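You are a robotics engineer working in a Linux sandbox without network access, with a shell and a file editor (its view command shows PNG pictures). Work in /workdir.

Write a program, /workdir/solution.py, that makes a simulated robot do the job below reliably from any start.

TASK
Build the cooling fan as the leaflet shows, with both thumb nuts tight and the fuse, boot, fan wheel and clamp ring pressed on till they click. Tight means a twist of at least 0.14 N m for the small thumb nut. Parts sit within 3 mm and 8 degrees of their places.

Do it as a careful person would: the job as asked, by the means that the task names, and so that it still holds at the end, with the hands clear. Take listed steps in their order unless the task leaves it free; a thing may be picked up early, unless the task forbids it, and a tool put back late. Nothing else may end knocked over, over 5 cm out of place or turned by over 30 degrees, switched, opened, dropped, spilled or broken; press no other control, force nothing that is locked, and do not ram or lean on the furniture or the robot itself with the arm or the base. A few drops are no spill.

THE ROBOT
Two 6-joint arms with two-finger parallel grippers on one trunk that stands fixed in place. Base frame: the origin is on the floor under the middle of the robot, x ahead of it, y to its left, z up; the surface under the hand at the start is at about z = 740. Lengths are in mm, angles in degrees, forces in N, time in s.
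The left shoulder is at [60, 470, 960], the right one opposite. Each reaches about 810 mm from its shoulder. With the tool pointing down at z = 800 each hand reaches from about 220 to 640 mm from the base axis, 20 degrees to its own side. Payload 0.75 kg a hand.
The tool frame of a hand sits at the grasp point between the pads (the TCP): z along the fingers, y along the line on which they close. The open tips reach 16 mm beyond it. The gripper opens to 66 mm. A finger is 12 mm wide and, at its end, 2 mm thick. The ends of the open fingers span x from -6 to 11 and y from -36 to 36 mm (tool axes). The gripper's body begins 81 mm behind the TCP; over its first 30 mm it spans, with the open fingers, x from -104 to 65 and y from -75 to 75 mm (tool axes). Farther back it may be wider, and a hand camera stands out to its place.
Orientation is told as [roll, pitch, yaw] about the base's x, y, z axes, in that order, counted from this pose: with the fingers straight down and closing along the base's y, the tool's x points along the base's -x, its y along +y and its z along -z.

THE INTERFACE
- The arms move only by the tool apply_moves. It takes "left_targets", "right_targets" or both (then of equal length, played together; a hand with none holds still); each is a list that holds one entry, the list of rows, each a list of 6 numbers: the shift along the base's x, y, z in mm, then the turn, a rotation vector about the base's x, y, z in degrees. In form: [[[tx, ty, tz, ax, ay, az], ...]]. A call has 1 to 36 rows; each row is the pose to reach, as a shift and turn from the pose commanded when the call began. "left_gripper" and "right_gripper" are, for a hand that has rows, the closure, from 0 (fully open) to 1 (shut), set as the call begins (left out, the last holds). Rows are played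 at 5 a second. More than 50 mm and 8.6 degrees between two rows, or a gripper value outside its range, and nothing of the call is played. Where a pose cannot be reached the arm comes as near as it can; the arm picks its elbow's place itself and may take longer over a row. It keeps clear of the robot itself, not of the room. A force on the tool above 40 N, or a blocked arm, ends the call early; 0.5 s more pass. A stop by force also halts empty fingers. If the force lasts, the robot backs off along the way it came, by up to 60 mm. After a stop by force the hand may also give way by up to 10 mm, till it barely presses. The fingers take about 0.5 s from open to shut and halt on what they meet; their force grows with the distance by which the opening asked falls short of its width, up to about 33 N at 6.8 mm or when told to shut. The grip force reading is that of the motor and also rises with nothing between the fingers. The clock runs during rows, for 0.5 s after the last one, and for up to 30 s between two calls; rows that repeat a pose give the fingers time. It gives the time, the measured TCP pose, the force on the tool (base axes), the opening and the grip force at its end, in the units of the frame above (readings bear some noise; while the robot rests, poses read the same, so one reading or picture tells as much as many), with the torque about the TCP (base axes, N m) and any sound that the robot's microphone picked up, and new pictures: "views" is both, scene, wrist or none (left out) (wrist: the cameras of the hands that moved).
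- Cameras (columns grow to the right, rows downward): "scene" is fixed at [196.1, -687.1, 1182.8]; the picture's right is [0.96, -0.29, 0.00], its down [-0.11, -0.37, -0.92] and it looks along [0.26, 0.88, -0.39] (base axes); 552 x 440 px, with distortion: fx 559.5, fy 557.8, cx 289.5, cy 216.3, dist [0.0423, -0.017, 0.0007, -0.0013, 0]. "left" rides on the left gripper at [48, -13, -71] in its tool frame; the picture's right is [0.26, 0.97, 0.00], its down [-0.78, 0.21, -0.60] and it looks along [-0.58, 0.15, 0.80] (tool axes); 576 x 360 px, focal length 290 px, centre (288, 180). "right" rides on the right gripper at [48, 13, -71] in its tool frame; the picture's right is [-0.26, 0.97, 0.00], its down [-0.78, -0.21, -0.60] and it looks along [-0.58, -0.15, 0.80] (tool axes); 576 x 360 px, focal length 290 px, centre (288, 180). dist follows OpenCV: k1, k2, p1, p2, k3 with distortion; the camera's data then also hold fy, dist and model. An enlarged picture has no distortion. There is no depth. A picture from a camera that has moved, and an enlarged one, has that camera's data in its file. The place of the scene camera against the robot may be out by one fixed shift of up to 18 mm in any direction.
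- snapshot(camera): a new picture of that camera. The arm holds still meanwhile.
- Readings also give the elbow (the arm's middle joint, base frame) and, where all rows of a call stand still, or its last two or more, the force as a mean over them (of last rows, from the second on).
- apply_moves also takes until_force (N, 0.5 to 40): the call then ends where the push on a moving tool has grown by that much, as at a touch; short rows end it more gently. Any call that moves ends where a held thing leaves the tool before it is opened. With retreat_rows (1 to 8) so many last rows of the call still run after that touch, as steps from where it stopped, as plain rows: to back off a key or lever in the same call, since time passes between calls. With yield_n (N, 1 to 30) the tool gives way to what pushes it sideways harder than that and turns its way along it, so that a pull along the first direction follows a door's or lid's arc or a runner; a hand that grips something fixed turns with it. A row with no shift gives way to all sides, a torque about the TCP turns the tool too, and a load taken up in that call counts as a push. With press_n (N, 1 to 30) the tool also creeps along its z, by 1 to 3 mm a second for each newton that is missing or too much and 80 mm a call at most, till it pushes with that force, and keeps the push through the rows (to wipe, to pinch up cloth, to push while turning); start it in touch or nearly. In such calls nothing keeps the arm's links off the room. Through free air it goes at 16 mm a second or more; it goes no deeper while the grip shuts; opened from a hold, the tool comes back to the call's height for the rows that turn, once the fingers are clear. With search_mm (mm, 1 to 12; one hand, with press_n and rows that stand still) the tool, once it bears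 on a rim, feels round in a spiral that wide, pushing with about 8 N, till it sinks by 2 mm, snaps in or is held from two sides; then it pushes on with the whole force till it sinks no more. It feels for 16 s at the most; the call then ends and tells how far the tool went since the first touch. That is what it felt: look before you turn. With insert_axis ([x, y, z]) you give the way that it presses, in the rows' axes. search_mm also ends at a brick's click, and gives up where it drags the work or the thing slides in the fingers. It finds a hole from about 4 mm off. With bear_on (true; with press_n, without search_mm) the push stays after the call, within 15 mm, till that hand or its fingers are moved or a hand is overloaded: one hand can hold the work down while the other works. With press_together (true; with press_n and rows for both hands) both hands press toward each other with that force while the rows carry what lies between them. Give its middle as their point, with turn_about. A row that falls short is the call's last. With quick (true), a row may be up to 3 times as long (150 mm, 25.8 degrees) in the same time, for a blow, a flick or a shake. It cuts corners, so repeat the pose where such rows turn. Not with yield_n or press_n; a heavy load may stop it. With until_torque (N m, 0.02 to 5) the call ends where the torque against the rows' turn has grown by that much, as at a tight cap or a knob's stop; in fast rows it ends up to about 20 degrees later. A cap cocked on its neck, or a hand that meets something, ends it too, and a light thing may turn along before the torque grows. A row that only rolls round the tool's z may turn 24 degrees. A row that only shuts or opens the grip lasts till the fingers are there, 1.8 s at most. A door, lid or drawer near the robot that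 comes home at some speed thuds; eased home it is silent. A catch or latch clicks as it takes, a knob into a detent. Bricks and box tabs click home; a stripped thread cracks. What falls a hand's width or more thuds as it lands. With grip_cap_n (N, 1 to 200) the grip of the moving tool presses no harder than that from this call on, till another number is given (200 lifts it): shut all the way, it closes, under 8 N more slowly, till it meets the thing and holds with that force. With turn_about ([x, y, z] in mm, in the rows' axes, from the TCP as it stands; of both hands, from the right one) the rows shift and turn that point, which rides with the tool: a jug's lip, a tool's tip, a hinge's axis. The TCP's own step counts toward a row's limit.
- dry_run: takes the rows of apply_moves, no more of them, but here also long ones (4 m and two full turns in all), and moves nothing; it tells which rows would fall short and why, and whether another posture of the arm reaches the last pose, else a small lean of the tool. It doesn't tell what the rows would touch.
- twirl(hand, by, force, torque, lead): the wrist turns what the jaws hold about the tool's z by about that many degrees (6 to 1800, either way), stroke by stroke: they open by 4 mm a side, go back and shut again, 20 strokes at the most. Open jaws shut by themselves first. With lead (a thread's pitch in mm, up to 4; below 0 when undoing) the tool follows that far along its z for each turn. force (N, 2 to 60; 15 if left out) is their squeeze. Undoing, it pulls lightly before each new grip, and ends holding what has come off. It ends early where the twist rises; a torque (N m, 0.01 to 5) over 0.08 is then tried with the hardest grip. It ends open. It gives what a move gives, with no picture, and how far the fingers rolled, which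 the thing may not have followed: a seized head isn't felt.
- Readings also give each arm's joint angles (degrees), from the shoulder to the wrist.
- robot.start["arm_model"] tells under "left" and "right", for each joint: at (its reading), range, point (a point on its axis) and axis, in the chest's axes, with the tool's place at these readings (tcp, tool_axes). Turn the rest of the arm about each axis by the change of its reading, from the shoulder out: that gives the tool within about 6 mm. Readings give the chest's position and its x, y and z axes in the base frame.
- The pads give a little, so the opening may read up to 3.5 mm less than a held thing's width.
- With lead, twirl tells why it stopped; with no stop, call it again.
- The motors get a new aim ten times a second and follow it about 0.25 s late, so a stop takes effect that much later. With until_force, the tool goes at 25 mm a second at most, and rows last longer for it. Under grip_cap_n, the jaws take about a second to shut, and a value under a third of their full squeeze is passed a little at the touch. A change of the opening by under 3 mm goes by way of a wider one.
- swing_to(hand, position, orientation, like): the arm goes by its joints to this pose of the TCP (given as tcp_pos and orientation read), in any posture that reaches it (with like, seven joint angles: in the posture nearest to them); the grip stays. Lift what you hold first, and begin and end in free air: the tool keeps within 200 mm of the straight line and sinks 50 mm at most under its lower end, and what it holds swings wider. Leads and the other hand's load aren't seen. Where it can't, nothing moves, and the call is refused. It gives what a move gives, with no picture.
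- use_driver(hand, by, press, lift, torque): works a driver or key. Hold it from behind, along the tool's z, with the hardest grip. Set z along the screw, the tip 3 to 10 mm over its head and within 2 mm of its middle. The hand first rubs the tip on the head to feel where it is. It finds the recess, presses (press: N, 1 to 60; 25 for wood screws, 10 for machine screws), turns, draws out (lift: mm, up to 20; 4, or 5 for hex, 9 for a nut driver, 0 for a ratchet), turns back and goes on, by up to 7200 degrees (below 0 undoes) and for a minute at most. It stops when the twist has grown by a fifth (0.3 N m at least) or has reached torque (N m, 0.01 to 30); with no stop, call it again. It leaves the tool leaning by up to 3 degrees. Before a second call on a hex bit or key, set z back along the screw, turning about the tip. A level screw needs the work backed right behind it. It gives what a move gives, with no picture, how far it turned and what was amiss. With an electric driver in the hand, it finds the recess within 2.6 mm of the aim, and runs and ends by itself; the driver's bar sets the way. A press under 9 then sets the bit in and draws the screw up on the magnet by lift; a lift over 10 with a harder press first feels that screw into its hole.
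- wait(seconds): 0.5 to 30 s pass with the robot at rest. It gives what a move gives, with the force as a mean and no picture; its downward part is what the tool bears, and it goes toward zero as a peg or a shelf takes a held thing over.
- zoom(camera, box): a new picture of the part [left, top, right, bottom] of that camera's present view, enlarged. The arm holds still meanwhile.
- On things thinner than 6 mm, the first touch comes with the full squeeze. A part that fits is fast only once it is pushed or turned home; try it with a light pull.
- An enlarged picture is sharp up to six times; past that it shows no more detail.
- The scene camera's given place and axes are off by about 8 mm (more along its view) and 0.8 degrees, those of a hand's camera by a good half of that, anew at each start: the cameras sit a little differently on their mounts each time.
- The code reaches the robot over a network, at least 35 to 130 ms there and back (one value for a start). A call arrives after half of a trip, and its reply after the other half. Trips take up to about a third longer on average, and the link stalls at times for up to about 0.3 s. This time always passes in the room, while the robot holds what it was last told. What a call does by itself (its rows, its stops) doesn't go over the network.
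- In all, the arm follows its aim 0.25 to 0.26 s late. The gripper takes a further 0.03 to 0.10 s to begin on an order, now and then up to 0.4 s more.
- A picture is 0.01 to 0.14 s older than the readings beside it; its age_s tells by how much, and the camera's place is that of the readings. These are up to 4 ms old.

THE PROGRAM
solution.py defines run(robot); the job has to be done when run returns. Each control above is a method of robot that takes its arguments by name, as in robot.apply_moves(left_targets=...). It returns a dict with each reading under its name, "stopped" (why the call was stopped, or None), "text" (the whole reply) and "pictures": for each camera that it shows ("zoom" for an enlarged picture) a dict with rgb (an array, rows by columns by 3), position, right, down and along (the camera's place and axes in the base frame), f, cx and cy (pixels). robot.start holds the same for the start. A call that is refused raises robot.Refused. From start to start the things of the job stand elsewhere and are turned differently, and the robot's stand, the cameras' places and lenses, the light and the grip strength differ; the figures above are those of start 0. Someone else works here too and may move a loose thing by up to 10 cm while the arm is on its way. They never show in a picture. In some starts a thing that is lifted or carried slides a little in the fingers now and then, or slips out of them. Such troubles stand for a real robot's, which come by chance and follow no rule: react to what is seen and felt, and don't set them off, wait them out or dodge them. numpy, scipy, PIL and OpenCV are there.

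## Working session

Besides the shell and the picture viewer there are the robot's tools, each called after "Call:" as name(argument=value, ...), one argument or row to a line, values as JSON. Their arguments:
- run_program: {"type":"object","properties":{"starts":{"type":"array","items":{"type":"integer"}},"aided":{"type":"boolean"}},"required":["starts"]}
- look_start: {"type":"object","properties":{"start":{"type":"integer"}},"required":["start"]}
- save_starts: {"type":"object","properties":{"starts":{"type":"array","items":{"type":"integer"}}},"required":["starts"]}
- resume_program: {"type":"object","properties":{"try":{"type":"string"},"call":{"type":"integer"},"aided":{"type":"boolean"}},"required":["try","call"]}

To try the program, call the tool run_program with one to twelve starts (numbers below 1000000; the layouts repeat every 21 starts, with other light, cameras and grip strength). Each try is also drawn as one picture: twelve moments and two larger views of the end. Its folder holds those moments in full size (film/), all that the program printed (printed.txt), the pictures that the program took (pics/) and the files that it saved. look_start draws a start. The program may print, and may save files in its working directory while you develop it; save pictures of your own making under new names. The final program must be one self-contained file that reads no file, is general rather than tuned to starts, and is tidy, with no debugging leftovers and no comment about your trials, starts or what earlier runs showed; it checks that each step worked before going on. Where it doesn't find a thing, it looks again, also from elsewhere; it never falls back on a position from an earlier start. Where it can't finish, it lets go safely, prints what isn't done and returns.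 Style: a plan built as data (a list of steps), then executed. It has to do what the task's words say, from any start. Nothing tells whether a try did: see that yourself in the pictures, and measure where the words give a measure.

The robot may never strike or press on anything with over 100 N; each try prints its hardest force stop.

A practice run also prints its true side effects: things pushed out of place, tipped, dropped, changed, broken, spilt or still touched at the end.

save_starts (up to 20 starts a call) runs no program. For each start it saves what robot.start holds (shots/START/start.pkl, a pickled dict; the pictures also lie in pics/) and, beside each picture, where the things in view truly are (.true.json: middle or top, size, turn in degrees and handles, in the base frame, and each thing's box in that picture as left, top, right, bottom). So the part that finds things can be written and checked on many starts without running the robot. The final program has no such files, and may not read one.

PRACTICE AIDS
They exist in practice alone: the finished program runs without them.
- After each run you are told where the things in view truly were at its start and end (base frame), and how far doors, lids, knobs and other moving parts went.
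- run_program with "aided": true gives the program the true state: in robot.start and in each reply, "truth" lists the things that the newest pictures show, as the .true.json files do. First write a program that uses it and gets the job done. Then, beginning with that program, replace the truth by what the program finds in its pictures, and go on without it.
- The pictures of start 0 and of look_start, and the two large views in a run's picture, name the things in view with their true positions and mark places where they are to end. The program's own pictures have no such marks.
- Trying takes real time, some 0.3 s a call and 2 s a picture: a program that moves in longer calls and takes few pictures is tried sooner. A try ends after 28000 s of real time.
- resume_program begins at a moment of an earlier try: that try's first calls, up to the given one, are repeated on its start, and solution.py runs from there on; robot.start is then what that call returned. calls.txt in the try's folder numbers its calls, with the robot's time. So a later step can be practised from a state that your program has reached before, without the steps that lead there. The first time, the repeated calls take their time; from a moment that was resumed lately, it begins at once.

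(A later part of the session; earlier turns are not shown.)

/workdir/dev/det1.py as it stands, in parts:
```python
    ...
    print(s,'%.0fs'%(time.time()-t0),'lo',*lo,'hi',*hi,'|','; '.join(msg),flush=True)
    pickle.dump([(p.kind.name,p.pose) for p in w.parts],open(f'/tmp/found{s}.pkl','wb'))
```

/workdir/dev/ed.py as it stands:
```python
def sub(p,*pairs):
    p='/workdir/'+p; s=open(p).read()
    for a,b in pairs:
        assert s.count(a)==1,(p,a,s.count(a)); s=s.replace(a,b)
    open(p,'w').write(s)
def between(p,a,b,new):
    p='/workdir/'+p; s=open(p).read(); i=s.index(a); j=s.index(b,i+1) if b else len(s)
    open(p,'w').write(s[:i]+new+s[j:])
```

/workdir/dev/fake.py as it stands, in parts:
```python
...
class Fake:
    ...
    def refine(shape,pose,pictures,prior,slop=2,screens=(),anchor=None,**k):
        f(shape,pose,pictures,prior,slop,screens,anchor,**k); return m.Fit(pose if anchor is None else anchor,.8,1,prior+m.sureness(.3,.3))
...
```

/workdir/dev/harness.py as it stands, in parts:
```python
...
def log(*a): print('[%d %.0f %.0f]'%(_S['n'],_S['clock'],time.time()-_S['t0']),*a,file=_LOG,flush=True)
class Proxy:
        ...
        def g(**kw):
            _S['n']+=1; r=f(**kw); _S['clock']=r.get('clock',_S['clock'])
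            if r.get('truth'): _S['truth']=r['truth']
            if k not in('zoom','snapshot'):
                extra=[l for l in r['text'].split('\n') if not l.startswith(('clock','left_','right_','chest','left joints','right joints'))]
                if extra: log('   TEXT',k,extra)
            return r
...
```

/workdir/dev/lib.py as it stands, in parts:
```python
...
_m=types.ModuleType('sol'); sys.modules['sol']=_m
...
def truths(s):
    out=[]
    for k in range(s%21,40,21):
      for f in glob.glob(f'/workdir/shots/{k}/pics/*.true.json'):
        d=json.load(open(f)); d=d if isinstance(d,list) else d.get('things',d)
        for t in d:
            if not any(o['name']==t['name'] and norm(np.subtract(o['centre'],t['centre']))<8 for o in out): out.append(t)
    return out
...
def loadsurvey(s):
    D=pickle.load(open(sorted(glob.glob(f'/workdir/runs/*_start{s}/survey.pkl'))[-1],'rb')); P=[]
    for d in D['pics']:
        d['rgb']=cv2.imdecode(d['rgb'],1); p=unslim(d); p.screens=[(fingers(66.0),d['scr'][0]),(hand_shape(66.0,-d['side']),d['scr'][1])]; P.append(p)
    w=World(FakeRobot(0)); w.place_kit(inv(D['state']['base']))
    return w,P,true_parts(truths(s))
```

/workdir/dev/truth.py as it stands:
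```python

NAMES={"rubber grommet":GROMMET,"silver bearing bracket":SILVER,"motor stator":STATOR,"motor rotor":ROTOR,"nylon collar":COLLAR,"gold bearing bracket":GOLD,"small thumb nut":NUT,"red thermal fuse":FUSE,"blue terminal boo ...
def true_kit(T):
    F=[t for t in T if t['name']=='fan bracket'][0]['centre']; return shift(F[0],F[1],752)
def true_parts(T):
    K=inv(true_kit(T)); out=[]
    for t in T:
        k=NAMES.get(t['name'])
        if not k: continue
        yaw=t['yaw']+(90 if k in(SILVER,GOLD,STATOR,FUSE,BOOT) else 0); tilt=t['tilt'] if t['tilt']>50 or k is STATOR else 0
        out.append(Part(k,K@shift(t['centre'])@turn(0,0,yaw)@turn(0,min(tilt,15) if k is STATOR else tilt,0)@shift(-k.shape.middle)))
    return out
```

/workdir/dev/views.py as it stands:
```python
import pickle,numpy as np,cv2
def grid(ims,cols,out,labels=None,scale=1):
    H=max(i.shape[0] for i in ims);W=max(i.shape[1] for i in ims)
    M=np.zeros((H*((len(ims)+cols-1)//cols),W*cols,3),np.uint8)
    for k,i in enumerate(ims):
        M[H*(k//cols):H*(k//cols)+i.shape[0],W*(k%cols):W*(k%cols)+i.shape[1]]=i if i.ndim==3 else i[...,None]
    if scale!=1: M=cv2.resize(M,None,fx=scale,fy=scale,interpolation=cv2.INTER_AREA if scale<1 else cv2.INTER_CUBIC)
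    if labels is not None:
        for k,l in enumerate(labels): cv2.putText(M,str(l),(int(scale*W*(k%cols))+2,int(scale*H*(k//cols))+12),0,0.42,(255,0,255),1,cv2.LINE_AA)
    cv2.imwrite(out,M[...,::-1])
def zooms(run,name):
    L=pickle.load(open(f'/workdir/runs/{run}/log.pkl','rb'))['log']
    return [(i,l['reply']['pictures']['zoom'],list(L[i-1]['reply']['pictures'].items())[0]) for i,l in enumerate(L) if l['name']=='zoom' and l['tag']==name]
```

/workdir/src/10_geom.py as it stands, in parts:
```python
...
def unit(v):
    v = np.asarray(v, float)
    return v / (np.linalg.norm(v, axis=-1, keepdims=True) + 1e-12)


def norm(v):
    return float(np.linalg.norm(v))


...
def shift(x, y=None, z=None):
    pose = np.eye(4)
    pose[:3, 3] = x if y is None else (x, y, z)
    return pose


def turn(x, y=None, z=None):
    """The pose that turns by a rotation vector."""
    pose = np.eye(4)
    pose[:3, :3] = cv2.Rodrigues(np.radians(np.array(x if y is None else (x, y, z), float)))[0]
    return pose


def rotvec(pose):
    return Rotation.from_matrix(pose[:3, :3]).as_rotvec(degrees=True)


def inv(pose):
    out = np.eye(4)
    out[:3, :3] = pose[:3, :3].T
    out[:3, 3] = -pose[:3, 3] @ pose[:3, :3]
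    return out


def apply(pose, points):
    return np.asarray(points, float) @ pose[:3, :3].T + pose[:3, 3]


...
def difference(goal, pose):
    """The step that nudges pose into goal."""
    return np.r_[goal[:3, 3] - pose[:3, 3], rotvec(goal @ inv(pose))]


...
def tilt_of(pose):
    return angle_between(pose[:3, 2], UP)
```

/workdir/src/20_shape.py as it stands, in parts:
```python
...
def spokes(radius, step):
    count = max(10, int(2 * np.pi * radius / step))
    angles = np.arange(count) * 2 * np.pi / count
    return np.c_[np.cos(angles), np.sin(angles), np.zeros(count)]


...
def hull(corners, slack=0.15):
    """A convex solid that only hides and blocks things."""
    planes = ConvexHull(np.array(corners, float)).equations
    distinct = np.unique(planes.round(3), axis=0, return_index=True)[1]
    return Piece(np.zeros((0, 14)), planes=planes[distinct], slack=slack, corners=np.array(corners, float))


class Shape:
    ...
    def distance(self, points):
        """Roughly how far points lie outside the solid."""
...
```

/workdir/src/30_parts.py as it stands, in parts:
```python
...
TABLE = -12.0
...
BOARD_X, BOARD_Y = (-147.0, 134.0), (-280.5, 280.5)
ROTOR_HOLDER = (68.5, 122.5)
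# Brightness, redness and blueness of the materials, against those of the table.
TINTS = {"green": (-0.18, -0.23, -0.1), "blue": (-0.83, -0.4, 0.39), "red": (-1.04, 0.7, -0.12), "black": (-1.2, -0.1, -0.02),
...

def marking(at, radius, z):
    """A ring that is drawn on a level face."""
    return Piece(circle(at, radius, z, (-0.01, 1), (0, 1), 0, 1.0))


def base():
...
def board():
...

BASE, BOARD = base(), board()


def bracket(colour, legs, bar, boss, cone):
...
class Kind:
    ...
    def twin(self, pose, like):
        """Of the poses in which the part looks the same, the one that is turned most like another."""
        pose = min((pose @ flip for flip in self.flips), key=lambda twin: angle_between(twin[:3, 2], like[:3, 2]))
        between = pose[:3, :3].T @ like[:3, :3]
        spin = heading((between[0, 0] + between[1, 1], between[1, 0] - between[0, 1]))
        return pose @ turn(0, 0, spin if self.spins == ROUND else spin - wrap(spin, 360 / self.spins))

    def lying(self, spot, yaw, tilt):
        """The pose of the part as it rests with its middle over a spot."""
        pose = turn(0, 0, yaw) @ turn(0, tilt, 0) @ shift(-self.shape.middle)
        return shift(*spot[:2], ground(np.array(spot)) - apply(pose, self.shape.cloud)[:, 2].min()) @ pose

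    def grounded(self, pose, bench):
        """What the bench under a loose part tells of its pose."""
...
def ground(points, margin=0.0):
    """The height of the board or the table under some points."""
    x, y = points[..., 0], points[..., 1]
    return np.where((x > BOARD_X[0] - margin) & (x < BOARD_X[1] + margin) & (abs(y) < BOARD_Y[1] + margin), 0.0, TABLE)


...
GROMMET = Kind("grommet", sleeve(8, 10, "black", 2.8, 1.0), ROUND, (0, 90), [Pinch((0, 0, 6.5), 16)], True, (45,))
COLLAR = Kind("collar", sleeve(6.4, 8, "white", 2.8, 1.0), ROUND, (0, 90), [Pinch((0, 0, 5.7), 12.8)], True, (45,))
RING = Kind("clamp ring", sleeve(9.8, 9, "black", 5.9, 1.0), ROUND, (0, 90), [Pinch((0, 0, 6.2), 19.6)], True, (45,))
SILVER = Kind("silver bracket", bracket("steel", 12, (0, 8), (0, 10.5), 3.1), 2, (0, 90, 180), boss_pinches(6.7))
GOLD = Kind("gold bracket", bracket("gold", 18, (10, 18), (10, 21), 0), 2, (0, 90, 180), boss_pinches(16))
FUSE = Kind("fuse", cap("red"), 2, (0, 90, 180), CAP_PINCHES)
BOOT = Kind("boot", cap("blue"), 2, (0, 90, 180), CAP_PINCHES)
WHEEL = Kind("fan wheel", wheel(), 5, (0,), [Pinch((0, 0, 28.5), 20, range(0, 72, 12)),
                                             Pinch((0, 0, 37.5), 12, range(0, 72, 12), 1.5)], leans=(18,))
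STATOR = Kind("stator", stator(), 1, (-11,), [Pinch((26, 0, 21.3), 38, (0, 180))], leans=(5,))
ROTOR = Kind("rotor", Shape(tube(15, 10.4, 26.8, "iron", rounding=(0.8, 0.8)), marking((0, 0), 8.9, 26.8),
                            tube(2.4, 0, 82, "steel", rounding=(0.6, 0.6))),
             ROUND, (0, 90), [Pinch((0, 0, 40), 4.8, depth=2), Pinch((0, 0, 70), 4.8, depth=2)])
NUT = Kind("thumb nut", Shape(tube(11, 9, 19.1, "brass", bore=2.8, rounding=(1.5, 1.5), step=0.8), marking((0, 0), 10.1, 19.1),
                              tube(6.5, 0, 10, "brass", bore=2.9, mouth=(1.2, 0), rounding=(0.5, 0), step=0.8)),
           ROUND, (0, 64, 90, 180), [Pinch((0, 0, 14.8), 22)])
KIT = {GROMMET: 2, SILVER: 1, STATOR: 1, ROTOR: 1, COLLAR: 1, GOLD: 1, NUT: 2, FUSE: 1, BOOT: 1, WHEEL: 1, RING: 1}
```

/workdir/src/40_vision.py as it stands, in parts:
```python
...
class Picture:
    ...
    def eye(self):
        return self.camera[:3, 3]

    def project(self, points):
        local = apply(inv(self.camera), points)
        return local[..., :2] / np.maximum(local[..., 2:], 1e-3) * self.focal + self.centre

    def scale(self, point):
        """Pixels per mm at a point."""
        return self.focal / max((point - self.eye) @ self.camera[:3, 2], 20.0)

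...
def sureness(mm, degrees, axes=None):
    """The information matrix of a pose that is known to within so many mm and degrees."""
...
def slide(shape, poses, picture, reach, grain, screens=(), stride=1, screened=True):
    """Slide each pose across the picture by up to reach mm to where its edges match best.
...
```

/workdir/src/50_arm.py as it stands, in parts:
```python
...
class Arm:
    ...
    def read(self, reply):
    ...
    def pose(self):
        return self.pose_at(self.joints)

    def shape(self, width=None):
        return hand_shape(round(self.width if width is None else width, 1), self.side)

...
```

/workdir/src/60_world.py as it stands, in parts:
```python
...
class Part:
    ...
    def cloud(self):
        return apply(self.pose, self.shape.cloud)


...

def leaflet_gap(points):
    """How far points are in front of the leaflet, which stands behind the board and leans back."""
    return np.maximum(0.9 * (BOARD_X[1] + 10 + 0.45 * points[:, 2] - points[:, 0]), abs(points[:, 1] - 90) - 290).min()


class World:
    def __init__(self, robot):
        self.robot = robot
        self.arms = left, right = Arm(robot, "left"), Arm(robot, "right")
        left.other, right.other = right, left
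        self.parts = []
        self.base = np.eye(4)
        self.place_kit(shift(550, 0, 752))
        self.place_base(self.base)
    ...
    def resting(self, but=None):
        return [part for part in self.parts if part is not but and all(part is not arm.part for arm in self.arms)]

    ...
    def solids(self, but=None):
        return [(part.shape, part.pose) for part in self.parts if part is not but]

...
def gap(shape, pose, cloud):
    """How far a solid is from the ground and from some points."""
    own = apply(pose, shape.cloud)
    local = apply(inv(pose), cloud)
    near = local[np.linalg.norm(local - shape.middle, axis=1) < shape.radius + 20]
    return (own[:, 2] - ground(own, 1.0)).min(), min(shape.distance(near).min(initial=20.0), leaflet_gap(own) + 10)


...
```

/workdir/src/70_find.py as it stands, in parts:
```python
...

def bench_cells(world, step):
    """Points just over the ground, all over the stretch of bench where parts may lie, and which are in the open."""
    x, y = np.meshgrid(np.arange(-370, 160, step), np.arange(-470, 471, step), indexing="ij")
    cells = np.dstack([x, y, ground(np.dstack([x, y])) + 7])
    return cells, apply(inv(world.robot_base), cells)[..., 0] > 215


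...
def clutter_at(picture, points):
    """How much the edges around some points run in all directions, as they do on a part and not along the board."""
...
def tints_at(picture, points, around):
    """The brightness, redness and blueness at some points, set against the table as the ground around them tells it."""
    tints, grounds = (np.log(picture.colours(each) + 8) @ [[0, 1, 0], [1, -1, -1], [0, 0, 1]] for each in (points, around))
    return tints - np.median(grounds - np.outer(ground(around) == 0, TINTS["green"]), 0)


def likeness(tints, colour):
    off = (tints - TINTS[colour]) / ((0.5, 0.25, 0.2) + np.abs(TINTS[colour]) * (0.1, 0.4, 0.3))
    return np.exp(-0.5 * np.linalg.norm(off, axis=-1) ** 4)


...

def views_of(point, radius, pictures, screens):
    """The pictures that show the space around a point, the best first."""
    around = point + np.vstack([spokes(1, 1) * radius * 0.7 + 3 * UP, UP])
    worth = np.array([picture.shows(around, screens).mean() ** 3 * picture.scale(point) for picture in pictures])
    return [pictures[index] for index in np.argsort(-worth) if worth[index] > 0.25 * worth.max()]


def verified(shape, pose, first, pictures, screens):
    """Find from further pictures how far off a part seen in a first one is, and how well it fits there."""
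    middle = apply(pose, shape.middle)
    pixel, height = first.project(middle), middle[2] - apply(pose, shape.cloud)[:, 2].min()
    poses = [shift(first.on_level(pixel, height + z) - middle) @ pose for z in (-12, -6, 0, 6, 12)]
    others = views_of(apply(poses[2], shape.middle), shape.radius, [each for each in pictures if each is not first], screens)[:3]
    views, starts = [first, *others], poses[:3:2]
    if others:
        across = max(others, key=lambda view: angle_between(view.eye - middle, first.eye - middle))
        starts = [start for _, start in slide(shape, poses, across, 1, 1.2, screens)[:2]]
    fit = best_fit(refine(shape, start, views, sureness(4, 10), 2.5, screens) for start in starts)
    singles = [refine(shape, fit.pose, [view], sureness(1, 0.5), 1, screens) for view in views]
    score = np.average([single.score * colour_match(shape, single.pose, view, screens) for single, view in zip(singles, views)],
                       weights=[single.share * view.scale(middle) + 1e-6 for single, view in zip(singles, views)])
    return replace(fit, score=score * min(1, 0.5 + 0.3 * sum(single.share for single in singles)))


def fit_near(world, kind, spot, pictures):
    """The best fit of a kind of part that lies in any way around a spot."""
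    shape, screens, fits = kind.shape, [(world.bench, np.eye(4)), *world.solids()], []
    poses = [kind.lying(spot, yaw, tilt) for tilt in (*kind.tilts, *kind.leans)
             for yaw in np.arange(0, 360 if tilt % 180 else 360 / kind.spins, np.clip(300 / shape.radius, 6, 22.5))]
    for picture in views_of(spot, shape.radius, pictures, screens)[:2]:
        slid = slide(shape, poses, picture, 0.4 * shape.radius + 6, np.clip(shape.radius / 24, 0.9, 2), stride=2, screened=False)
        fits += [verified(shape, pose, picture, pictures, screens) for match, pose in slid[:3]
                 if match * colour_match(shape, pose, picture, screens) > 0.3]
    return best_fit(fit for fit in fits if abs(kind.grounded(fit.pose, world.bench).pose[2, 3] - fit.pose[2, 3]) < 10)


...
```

```bash
cd /workdir; python - <<'EOF'
exec(open('dev/ed.py').read())
between('src/30_parts.py','# Brightness, redness','\n\ndef marking','''# Brightness, redness and blueness of top faces, against those of the table, and how much the brightness varies.
TINTS = {"green": (-0.18, -0.23, -0.1, 0.2), "blue": (-0.3, -0.36, 0.48, 0.35), "red": (-0.65, 0.92, -0.07, 0.45),
         "black": (-1.0, 0.02, 0.03, 0.55), "white": (0.42, 0.04, 0.0, 0.27), "cream": (0.37, 0.05, -0.04, 0.25),
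         "gold": (-0.1, 0.15, -0.63, 0.55), "brass": (-0.12, 0.23, -0.87, 0.75), "copper": (-0.35, 0.5, -0.43, 0.8),
         "iron": (-0.22, 0.0, 0.02, 0.7), "steel": (0.08, 0.02, 0.0, 0.55)}
''')
sub('src/30_parts.py',('''BASE, BOARD = base(), board()
''','''BASE, BOARD = base(), board()
LEAFLET = Shape(hull([(x + 0.45 * z, y, z) for x in (143, 170) for y in (-165, 290) for z in (TABLE - 2, 290)]))
'''))
between('src/70_find.py','def likeness','def views_of','''def likeness(tints, colour, on_top=True):
    brightness, redness, blueness, spread = TINTS[colour]
    spreads = spread if on_top else 0.5, 0.22 - 0.07 * on_top + 0.35 * abs(redness), 0.14 + 0.3 * abs(blueness)
    return np.exp(-0.5 * np.linalg.norm((tints - (brightness - 0.65 * (not on_top), redness, blueness)) / spreads, axis=-1) ** 4)


def likely_spots(world, shape, pictures):
    """Places on the bench where the pictures show something unknown in the colours of a part, the likeliest first."""
    cells, in_open = bench_cells(world, 4)
    points, known = cells.reshape(-1, 3), [(BASE, world.base), (LEAFLET, np.eye(4)), *world.solids()]
    sums, count = 0, 1e-6
    for picture in pictures:
        seen = picture.shows(points, known)
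        if seen.any():
            tints = tints_at(picture, points, points[seen]).reshape(cells.shape)
            layers = [np.log(clutter_at(picture, cells) + 0.002), *[likeness(tints, colour) for colour in set(shape.colours)]]
            sums, count = sums + np.dstack(layers) * seen.reshape(*in_open.shape, 1), count + seen.reshape(*in_open.shape, 1)
    taken = np.vstack([LEAFLET.cloud, *[part.cloud for part in world.resting()]])
    in_open &= (count[..., 0] >= 1) & (cKDTree(taken[:, :2]).query(cells[..., :2], distance_upper_bound=9)[0] > 5)
    means = sums / count
    clutter = np.maximum(np.exp(means[..., :1]) - 0.05, 0) * in_open[..., None]
    odds = np.atleast_3d(cv2.GaussianBlur(clutter * (means[..., 1:] + 0.02), (0, 0), 0.6 + shape.radius / 16)).prod(2) * in_open
    while odds.max() > 0:
        spot = points[odds.argmax()]
        odds[np.linalg.norm((cells - spot)[..., :2], axis=2) < 10 + shape.radius / 3] = 0
        yield spot


def colour_match(shape, pose, picture, screens):
    """How well the colours where a part would be suit the part."""
    around = apply(pose, shape.middle) + np.vstack([spokes(9, 2) * (shape.radius + more) for more in (12, 25, 40)])
    around[:, 2] = ground(around) + 0.5
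    around = around[picture.shows(around, screens) & (around[:, 0] < BOARD_X[1])]
    points, normals = apply(pose, shape.skin[:, :3]), shape.skin[:, 3:] @ pose[:3, :3].T
    shows = (unit(picture.eye - points) * normals).sum(1) > 0.3
    shows[shows] = picture.shows((points + normals)[shows], [*screens, (shape, pose)])
    if len(around) < 5 or shows.sum() < 5:
        return 0.3
    tints, colours, tops = tints_at(picture, points[shows], around), shape.colours[shows], normals[shows, 2] > 0.5
    groups = [likeness(tints[(colours == colour) & (tops == top)], colour, top) for colour, top in set(zip(colours, tops))]
    return np.exp(np.average([np.log(0.04 + 0.96 * np.percentile(group, 65)) for group in groups],
                             weights=[len(group) ** 0.5 for group in groups]))


''')
sub('src/70_find.py',
('''weights=[single.share * view.scale(middle) + 1e-6''','''weights=[(single.share * view.scale(middle)) ** 2 + 1e-6'''),
('''0.5 + 0.3 * sum(single.share for''','''0.5 + 0.35 * sum(single.share ** 2 for'''),
('''kind.shape, [(world.bench, np.eye(4)), *world.solids()], []''','''kind.shape, [(world.bench, np.eye(4)), (LEAFLET, np.eye(4)), *world.solids()], []'''))
EOF
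cd dev; python - <<'EOF'
from lib import *
out=[]
for s in (43,55):
    w,P,T=loadsurvey(s)
    for p in sorted(P,key=lambda p:-p.shows(np.array([(140,y,-12) for y in range(-200,320,20)],float)).sum())[:2]:
        im=p.rgb.copy(); q=p.project(np.array([(143+.45*z,y,z) for y,z in ((-165,80),(-165,-12),(290,-12),(290,80))]))
        cv2.polylines(im,[q.astype(np.int32)],False,(255,0,255),2); out.append(cv2.resize(im,None,fx=.45,fy=.45,interpolation=cv2.INTER_AREA))
cv2.imwrite('/tmp/a.png',np.vstack([np.hstack(out[:2]),np.hstack(out[2:])])[...,::-1])
EOF
```

```text
(no output)
```

View /tmp/a.png

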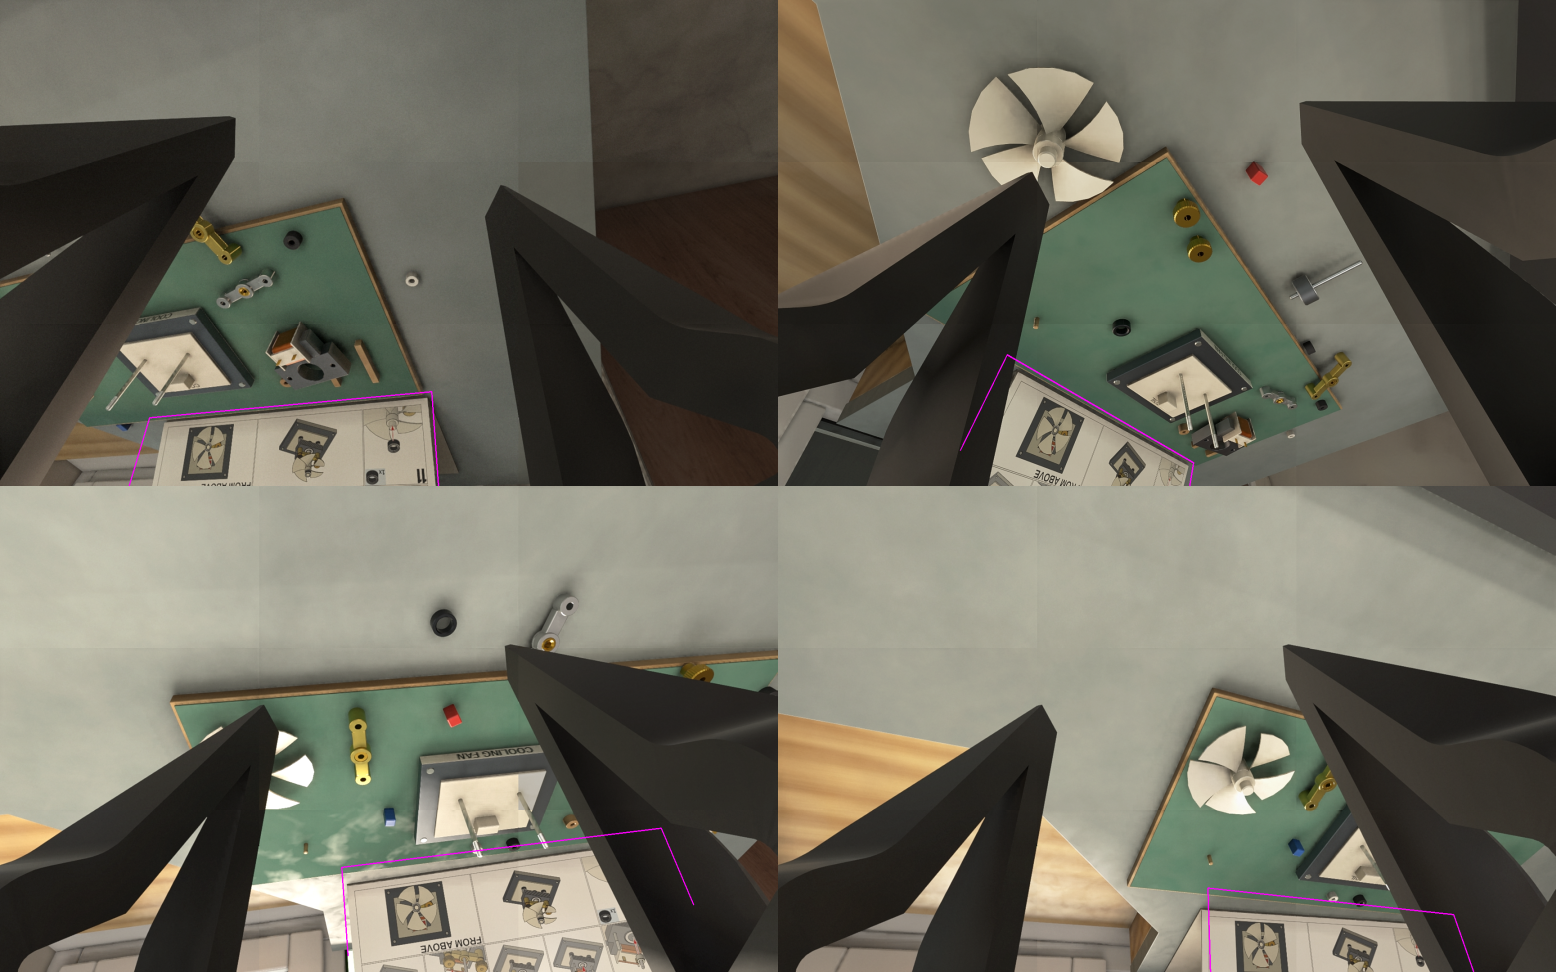

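```bash
cd /workdir; grep -n "leaflet_gap" src/*.py; python - <<'EOF'
exec(open('dev/ed.py').read())
sub('src/30_parts.py',('''LEAFLET = Shape(hull([(x + 0.45 * z, y, z) for x in (143, 170) for y in (-165, 290) for z in (TABLE - 2, 290)]))
''','''# The space in which the leaflet stands, behind the board and leaning back.
LEAFLET = Shape(hull([(x + 0.45 * z, y, z) for x in (146, 400) for y in (-200, 380) for z in (-30, 400)]))
'''))
between('src/60_world.py','def leaflet_gap','class World','')
sub('src/60_world.py',('leaflet_gap(own) + 10','LEAFLET.distance(own).min() + 8'))
sub('src/70_find.py',('''    taken = np.vstack([LEAFLET.cloud, *[part.cloud for part in world.resting()]])
    in_open &= (count[..., 0] >= 1) & (cKDTree''','''    taken = np.vstack([apply(pose, solid.cloud) for solid, pose in known])
    in_open &= (count[..., 0] >= 1) & (cKDTree'''),
('''    return cells, apply(inv(world.robot_base), cells)[..., 0] > 215''','''    return cells, (apply(inv(world.robot_base), cells)[..., 0] > 215) & (LEAFLET.distance(cells) > 6)'''))
EOF
cd dev; export OMP_NUM_THREADS=1 OPENBLAS_NUM_THREADS=1; python det1.py 55 53 4 9 & python - <<'EOF'
from lib import *
for s in (42,58,61):
    w,P,T=loadsurvey(s); t=[t for t in T if t.kind is STATOR][0]; print(s,t.middle,[ (x['tilt'],x['yaw']) for x in truths(s) if x['name']=='motor stator'])
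    sp=list(itertools.islice(likely_spots(w,STATOR.shape,P),4)); print([x[:2] for x in sp])
    shape=STATOR.shape; screens=[(w.bench,np.eye(4)),(LEAFLET,np.eye(4))]
    for spot in [sp[0],t.middle]:
        poses=[STATOR.lying(spot,y,ti) for ti in (-11,5) for y in range(0,360,6)]
        for picture in views_of(spot, shape.radius, P, screens)[:2]:
            slid = slide(shape, poses, picture, 0.4 * shape.radius + 6, 2, stride=2, screened=False)
            for m,p in slid[:2]:
                f=verified(shape,p,picture,P,screens); print('  ',P.index(picture),'%.2f %.2f %.2f'%(m,colour_match(shape,p,picture,screens),f.score),apply(f.pose,shape.middle),rotvec(f.pose),STATOR.grounded(f.pose,w.bench).pose[2,3]-f.pose[2,3])
EOF
wait
```

```text
src/60_world.py:31:def leaflet_gap(points):
src/60_world.py:141:    return (own[:, 2] - ground(own, 1.0)).min(), min(shape.distance(near).min(initial=20.0), leaflet_gap(own) + 10)
42 [ 58. 308.  13.] [(15, -119.0)]Traceback (most recent call last):
  File "<stdin>", line 4, in <module>
  File "/workdir/src/70_find.py", line 137, in likely_spots
    tints = tints_at(picture, points, points[seen]).reshape(cells.shape)
            ~~~~~~~~^^^^^^^^^^^^^^^^^^^^^^^^^^^^^^^
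  File "/workdir/src/70_find.py", line 120, in tints_at
    return tints - np.median(grounds - np.outer(ground(around) == 0, TINTS["green"]), 0)
                             ~~~~~~~~^~~~~~~~~~~~~~~~~~~~~~~~~~~~~~~~~~~~~~~~~~~~~~~
ValueError: operands could not be broadcast together with shapes (10786,3) (10786,4) 
Traceback (most recent call last):
  File "/workdir/dev/det1.py", line 5, in <module>
    w,P,T=loadsurvey(s); t0=time.time(); DBG.clear(); find_parts(w,P); msg=[]; lo=(9,''); hi=(0,'')
                                                      ~~~~~~~~~~^^^^^
  File "/workdir/src/70_find.py", line 213, in find_parts
    for spot in itertools.islice(likely_spots(world, kind.shape, pictures), 10):
                ~~~~~~~~~~~~~~~~^^^^^^^^^^^^^^^^^^^^^^^^^^^^^^^^^^^^^^^^^^^^^^^
  File "/workdir/src/70_find.py", line 137, in likely_spots
    tints = tints_at(picture, points, points[seen]).reshape(cells.shape)
            ~~~~~~~~^^^^^^^^^^^^^^^^^^^^^^^^^^^^^^^
  File "/workdir/src/70_find.py", line 120, in tints_at
    return tints - np.median(grounds - np.outer(ground(around) == 0, TINTS["green"]), 0)
                             ~~~~~~~~^~~~~~~~~~~~~~~~~~~~~~~~~~~~~~~~~~~~~~~~~~~~~~~
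ValueError: operands could not be broadcast together with shapes (11123,3) (11123,4) 
```

```bash
cd /workdir; sed -i 's/TINTS\["green"\]), 0)/TINTS["green"][:3]), 0)/' src/70_find.py; grep -n 'TINTS\["green"\]' src/70_find.py; cat > dev/det2.py <<'EOF'
from lib import *
for s in (42,58,61):
    w,P,T=loadsurvey(s); t=[t for t in T if t.kind is STATOR][0]; print(s,t.middle,[ (x['tilt'],x['yaw']) for x in truths(s) if x['name']=='motor stator'])
    sp=list(itertools.islice(likely_spots(w,STATOR.shape,P),4)); print([x[:2] for x in sp])
    shape=STATOR.shape; screens=[(w.bench,np.eye(4)),(LEAFLET,np.eye(4))]
    for spot in [sp[0],t.middle]:
        poses=[STATOR.lying(spot,y,ti) for ti in (-11,5) for y in range(0,360,6)]
        for picture in views_of(spot, shape.radius, P, screens)[:2]:
            slid = slide(shape, poses, picture, 0.4 * shape.radius + 6, 2, stride=2, screened=False)
            for m,p in slid[:2]:
                f=verified(shape,p,picture,P,screens); print('  ',P.index(picture),'%.2f %.2f %.2f'%(m,colour_match(shape,p,picture,screens),f.score),apply(f.pose,shape.middle),rotvec(f.pose),round(STATOR.grounded(f.pose,w.bench).pose[2,3]-f.pose[2,3],1))
EOF
cd dev; export OMP_NUM_THREADS=1 OPENBLAS_NUM_THREADS=1; python det1.py 55 53 4 9 > /tmp/d1 2>&1 & python det2.py; wait; cat /tmp/d1
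```

```text
120:    return tints - np.median(grounds - np.outer(ground(around) == 0, TINTS["green"][:3]), 0)
42 [ 58. 308.  13.] [(15, -119.0)]
[array([-110.,  154.]), array([ -26., -470.]), array([-186., -258.]), array([-94., 178.])]
   4 0.25 0.10 0.01 [-146.34  166.93   21.17] [   5.25   -2.1  -174.8 ] -2.2
   4 0.24 0.10 0.01 [-142.5   168.01   20.91] [   5.33   -1.93 -179.02] -1.0
   6 0.27 0.10 0.01 [-113.64  108.4     8.34] [  16.52   -5.26 -177.85] 6.3
   6 0.27 0.06 0.01 [-107.66   84.13    4.1 ] [ -0.46 -12.62   0.14] 14.7
   5 0.51 0.58 0.19 [ 55.98 309.62  14.11] [ -6.63  -3.66 -19.1 ] 0.4
   5 0.48 0.44 0.13 [ 61.46 307.33   7.64] [ -3.83 -10.77 -24.45] 4.8
   0 0.41 0.53 0.12 [ 59.55 309.66   8.16] [ -1.3   -9.18 -28.16] 5.0
   0 0.41 0.52 0.13 [ 58.98 308.05   7.48] [ -4.31 -10.97 -25.96] 4.4
58 [ 84. 288.  18.] [(30, -90.0)]
[array([-218.,  202.]), array([-170.,  -70.]), array([-178.,  -42.]), array([-178.,  -98.])]
   3 0.25 0.26 0.03 [-187.21  198.91    7.86] [ -7.35  -3.17 174.58] 3.2
   3 0.24 0.30 0.05 [-186.26  203.63   14.49] [  13.55    3.83 -179.31] -1.2
   4 0.31 0.54 0.04 [-208.65  172.24   14.6 ] [  1.08 -11.14   6.96] -8.2
   4 0.31 0.31 0.03 [-200.61  196.12   14.69] [  12.03    0.94 -179.47] -2.5
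   5 0.63 0.69 0.17 [ 83.64 292.61  17.45] [-4.13 -9.57 10.1 ] -0.8
   5 0.62 0.49 0.18 [ 82.49 292.18  18.05] [-5.92 -8.35  6.59] -1.7
   4 0.30 0.15 0.03 [ 30.77 270.52  23.94] [ 19.73   0.49 178.9 ] 2.9
   4 0.30 0.18 0.04 [ 47.09 271.72  20.55] [   8.11   -2.09 -173.7 ] 1.2
61 [-50. 303.  10.] [(4, -45.0)]
[array([ -38., -306.]), array([ -70., -306.]), array([-66., 174.]), array([-206., -138.])]
   2 0.28 0.08 0.01 [ -57.57 -289.64   19.34] [ 14.9    0.9  -98.09] -3.1
   2 0.28 0.08 0.01 [ -60.86 -286.97   17.75] [  8.91   8.43 -89.71] -3.9
   3 0.33 0.10 0.02 [ -40.4  -279.58    8.21] [  4.15   3.66 -89.74] 2.8
   3 0.31 0.08 0.01 [ -56.09 -286.12   16.88] [ 16.02   2.34 -95.88] -0.2
   5 0.72 0.67 0.56 [-50.4  304.72   9.57] [-3.71  1.63 45.32] 0.5
   5 0.68 0.62 0.56 [-50.39 304.71   9.55] [-3.73  1.61 45.32] 0.5
   4 0.62 0.57 0.57 [-50.38 304.71   9.52] [-3.73  1.58 45.31] 0.6
   4 0.61 0.75 0.56 [-50.39 304.71   9.55] [-3.73  1.61 45.31] 0.5
55 83s lo 0.39 silver bracket hi 0.4 clamp ring['grommet'] | MISS silver bracket [-178.   26.    1.] 0.39
53 75s lo 0.5 thumb nut hi 0.42 clamp ring['grommet'] | 
4 67s lo 0.39 gold bracket hi 0.28 thumb nut['gold bracket'] | MISS gold bracket [  48. -163.   10.] 0.39
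9 47s lo 0 clamp ring hi 0.47 collar[145. 269.   3.] | MISS clamp ring [-113.  130.    4.] 0.00
```

```bash
cd /workdir; python - <<'EOF'
exec(open('dev/ed.py').read())
sub('src/30_parts.py',('"iron": (-0.22, 0.0, 0.02, 0.7)','"iron": (-0.35, 0.0, 0.02, 0.85)'))
sub('src/70_find.py',
('''    cells, in_open = bench_cells(world, 4)
    points, known''','''    cells, in_open = bench_cells(world, 4, min(np.ptp(shape.cloud[:, 2]) / 2 + 3, 20))
    colours, amounts = np.unique(shape.colours, return_counts=True)
    points, known'''),
('for colour in set(shape.colours)]]','for colour in colours]]'),
('''def bench_cells(world, step):
    """Points just over the ground,''','''def bench_cells(world, step, height=7.0):
    """Points over the ground,'''),
('ground(np.dstack([x, y])) + 7])','ground(np.dstack([x, y])) + height])'),
('''    clutter = np.maximum(np.exp(means[..., :1]) - 0.05, 0) * in_open[..., None]
    odds = np.atleast_3d(cv2.GaussianBlur(clutter * (means[..., 1:] + 0.02), (0, 0), 0.6 + shape.radius / 16)).prod(2) * in_open
''','''    clutter = np.clip(np.exp(means[..., :1]) - 0.04, 0, 0.15) * in_open[..., None]
    odds = np.atleast_3d(cv2.GaussianBlur(clutter * (means[..., 1:] + 0.02), (0, 0), 0.4 + shape.radius / 12))
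    odds = (odds ** (amounts ** 0.5 / np.sum(amounts ** 0.5))).prod(2) * in_open
'''),
('''        slid = slide(shape, poses, picture, 0.4 * shape.radius + 6, np.clip(shape.radius / 24, 0.9, 2), stride=2, screened=False)
        fits += [verified(shape, pose, picture, pictures, screens) for match, pose in slid[:3]
                 if match * colour_match(shape, pose, picture, screens) > 0.3]
''','''        grain, tried = np.clip(shape.radius / 24, 0.9, 2), []
        slid = slide(shape, poses, picture, 0.4 * shape.radius + 6, grain, stride=2, screened=False)[:12]
        for _, pose in sorted(slid, key=lambda entry: -entry[0] * colour_match(shape, entry[1], picture, screens))[:3]:
            match, pose = rocked(shape, pose, picture, grain, screens)
            is_new = all(norm(difference(kind.twin(pose, other), other)) > 9 for other in tried)
            if is_new and match * colour_match(shape, pose, picture, screens) > 0.25:
                tried.append(pose)
                fits.append(verified(shape, pose, picture, pictures, screens))
'''),
('''def fit_near''','''def rocked(shape, pose, picture, grain, screens):
    """Tip a roughly placed part this way and that for a better match."""
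    match = 0.0
    for angle in (14, 14, 7):
        middle = shift(apply(pose, shape.middle))
        tipped = [middle @ turn(angle * axis) @ inv(middle) @ pose for axis in (*np.eye(3), *-np.eye(3))]
        match, pose = [*slide(shape, [pose, *tipped], picture, 4, grain, screens, stride=2), (match, pose)][0]
    return match, pose


def fit_near'''))
EOF
cat > dev/det2.py <<'EOF'
from lib import *
import lib
def dbg(s,name,*at):
    w,P,T=loadsurvey(s); t=min([t for t in T if t.kind.name==name],key=lambda t:norm(t.middle[:2]-at) if at else 0); k=t.kind
    order=[WHEEL,STATOR,GOLD,NUT,FUSE,BOOT,RING,GROMMET,ROTOR,SILVER,COLLAR]
    w.parts=[Part({x.name:x for x in KIT}[n],p) for n,p in pickle.load(open(f'/tmp/found{s}.pkl','rb'))]; w.parts=[p for p in w.parts if order.index(p.kind)<order.index(k)]
    sp=list(itertools.islice(likely_spots(w,k.shape,P),10)); print(s,name,t.middle,[round(norm((x-t.middle)[:2])) for x in sp])
    orig=lib._m.verified
    def spy(shape,pose,first,pics,scr):
        f=orig(shape,pose,first,pics,scr); V=views_of(apply(f.pose,shape.middle),shape.radius,pics,scr)[:4]
        print('  ',P.index(first),'%.2f'%f.score,apply(f.pose,shape.middle).round(),round(tilt_of(f.pose)),['%d: %.2f %.2f %.1f'%(P.index(v),(g:=refine(shape,f.pose,[v],sureness(1,.5),1,scr)).score,colour_match(shape,g.pose,v,scr),g.share) for v in V]); return f
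    lib._m.verified=spy; fit_near(w,k,min(sp,key=lambda x:norm(x-t.middle)),P); lib._m.verified=orig
EOF
cd dev; export OMP_NUM_THREADS=1 OPENBLAS_NUM_THREADS=1; python - <<'EOF'
from det2 import *
for a in [(42,'stator'),(58,'stator'),(61,'stator'),(55,'silver bracket'),(4,'gold bracket'),(9,'clamp ring')]: dbg(*a)
EOF
```

```text
42 stator [ 58. 308.  13.] [225, 29, 200, 205, 252, 22, 236, 50, 147, 22]
   5 0.23 [ 56. 309.  14.] 10 ['5: 0.48 0.54 1.0', '0: 0.43 0.54 1.0', '1: 0.40 0.53 1.0', '2: 0.30 0.49 1.0']
   5 0.26 [ 56. 310.  15.] 19 ['5: 0.65 0.60 1.0', '0: 0.23 0.55 1.0', '1: 0.31 0.56 1.0', '2: 0.36 0.43 1.0']
58 stator [ 84. 288.  18.] [314, 28, 426, 441, 584, 25, 330, 416, 300, 50]
   5 0.16 [ 89. 289.   7.] 14 ['5: 0.39 0.50 1.0', '4: 0.25 0.41 1.0', '1: 0.19 0.31 0.6', '3: 0.31 0.36 0.5']
   5 0.27 [ 84. 290.  19.] 21 ['5: 0.56 0.61 1.0', '4: 0.26 0.45 1.0', '3: 0.37 0.66 0.5']
   5 0.24 [ 82. 292.  21.] 21 ['5: 0.47 0.63 1.0', '4: 0.26 0.45 1.0', '3: 0.36 0.63 0.5']
   4 0.46 [ 83. 290.  20.] 31 ['5: 0.71 0.71 1.0', '4: 0.65 0.57 1.0', '3: 0.68 0.65 0.5']
61 stator [-50. 303.  10.] [345, 25, 458, 31, 31, 373, 4, 325, 192, 348]
   5 0.57 [-50. 305.  10.] 4 ['5: 0.69 0.68 1.0', '4: 0.77 0.84 0.9', '1: 0.62 0.84 1.0', '2: 0.61 0.72 1.0']
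   5 0.57 [-50. 305.  10.] 4 ['5: 0.69 0.67 1.0', '4: 0.77 0.84 0.9', '1: 0.62 0.84 1.0', '2: 0.61 0.72 1.0']
   4 0.19 [-54. 305.  27.] 23 ['5: 0.17 0.50 1.0', '4: 0.33 0.80 0.9', '1: 0.12 0.46 1.0', '2: 0.11 0.43 0.8']
   4 0.43 [-52. 306.  15.] 8 ['5: 0.65 0.66 1.0', '4: 0.69 0.82 0.8', '1: 0.20 0.34 1.0', '2: 0.23 0.35 1.0']
55 silver bracket [-178.   26.    1.] [8, 18, 30, 30, 25, 25, 281, 46, 41, 23]
   4 0.01 [-139.   85.   12.] 86 ['4: 0.21 0.06 1.0', '1: 0.17 0.06 1.0', '2: 0.36 0.05 1.0', '6: 0.23 0.07 1.0']
   4 0.03 [-139.   81.   14.] 96 ['4: 0.51 0.06 1.0', '6: 0.32 0.06 1.0', '1: 0.32 0.07 1.0', '2: 0.54 0.07 1.0']
   4 0.02 [-139.  100.   20.] 93 ['4: 0.20 0.06 1.0', '6: 0.25 0.06 1.0', '1: 0.21 0.08 1.0', '2: 0.45 0.07 1.0']
   1 0.42 [-152.   72.    6.] 87 ['1: 0.46 0.92 0.9', '4: 0.55 0.90 1.0', '2: 0.51 0.89 1.0', '6: 0.34 0.84 1.0']
   1 0.36 [-152.   78.    1.] 86 ['1: 0.41 0.91 0.7', '2: 0.39 0.88 1.0', '6: 0.33 0.87 1.0', '4: 0.50 0.90 0.8']
4 gold bracket [  48. -163.   10.] [7, 212, 31, 17, 395, 41, 24, 22, 217, 32]
   0 0.39 [  49. -163.   10.] 3 ['0: 0.69 0.76 1.0', '1: 0.70 0.72 0.9', '2: 0.15 0.18 0.9']
   1 0.39 [  49. -163.   10.] 3 ['0: 0.69 0.76 1.0', '1: 0.70 0.72 0.9', '2: 0.15 0.18 0.9']
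   1 0.24 [  47. -164.   14.] 38 ['0: 0.37 0.82 1.0', '1: 0.44 0.83 1.0', '2: 0.16 0.10 1.0']
9 clamp ring [-113.  130.    4.] [238, 33, 81, 94, 80, 254, 66, 5, 188, 86]
   5 0.24 [-110.  126.   -3.] 33 ['4: 0.56 0.98 0.5', '5: 0.44 0.56 0.5', '1: 0.26 0.04 0.5']
   1 0.16 [-113.  131.    5.] 1 ['5: 0.54 0.28 1.0', '4: 0.70 0.26 0.8', '1: 0.73 0.21 1.0']
```

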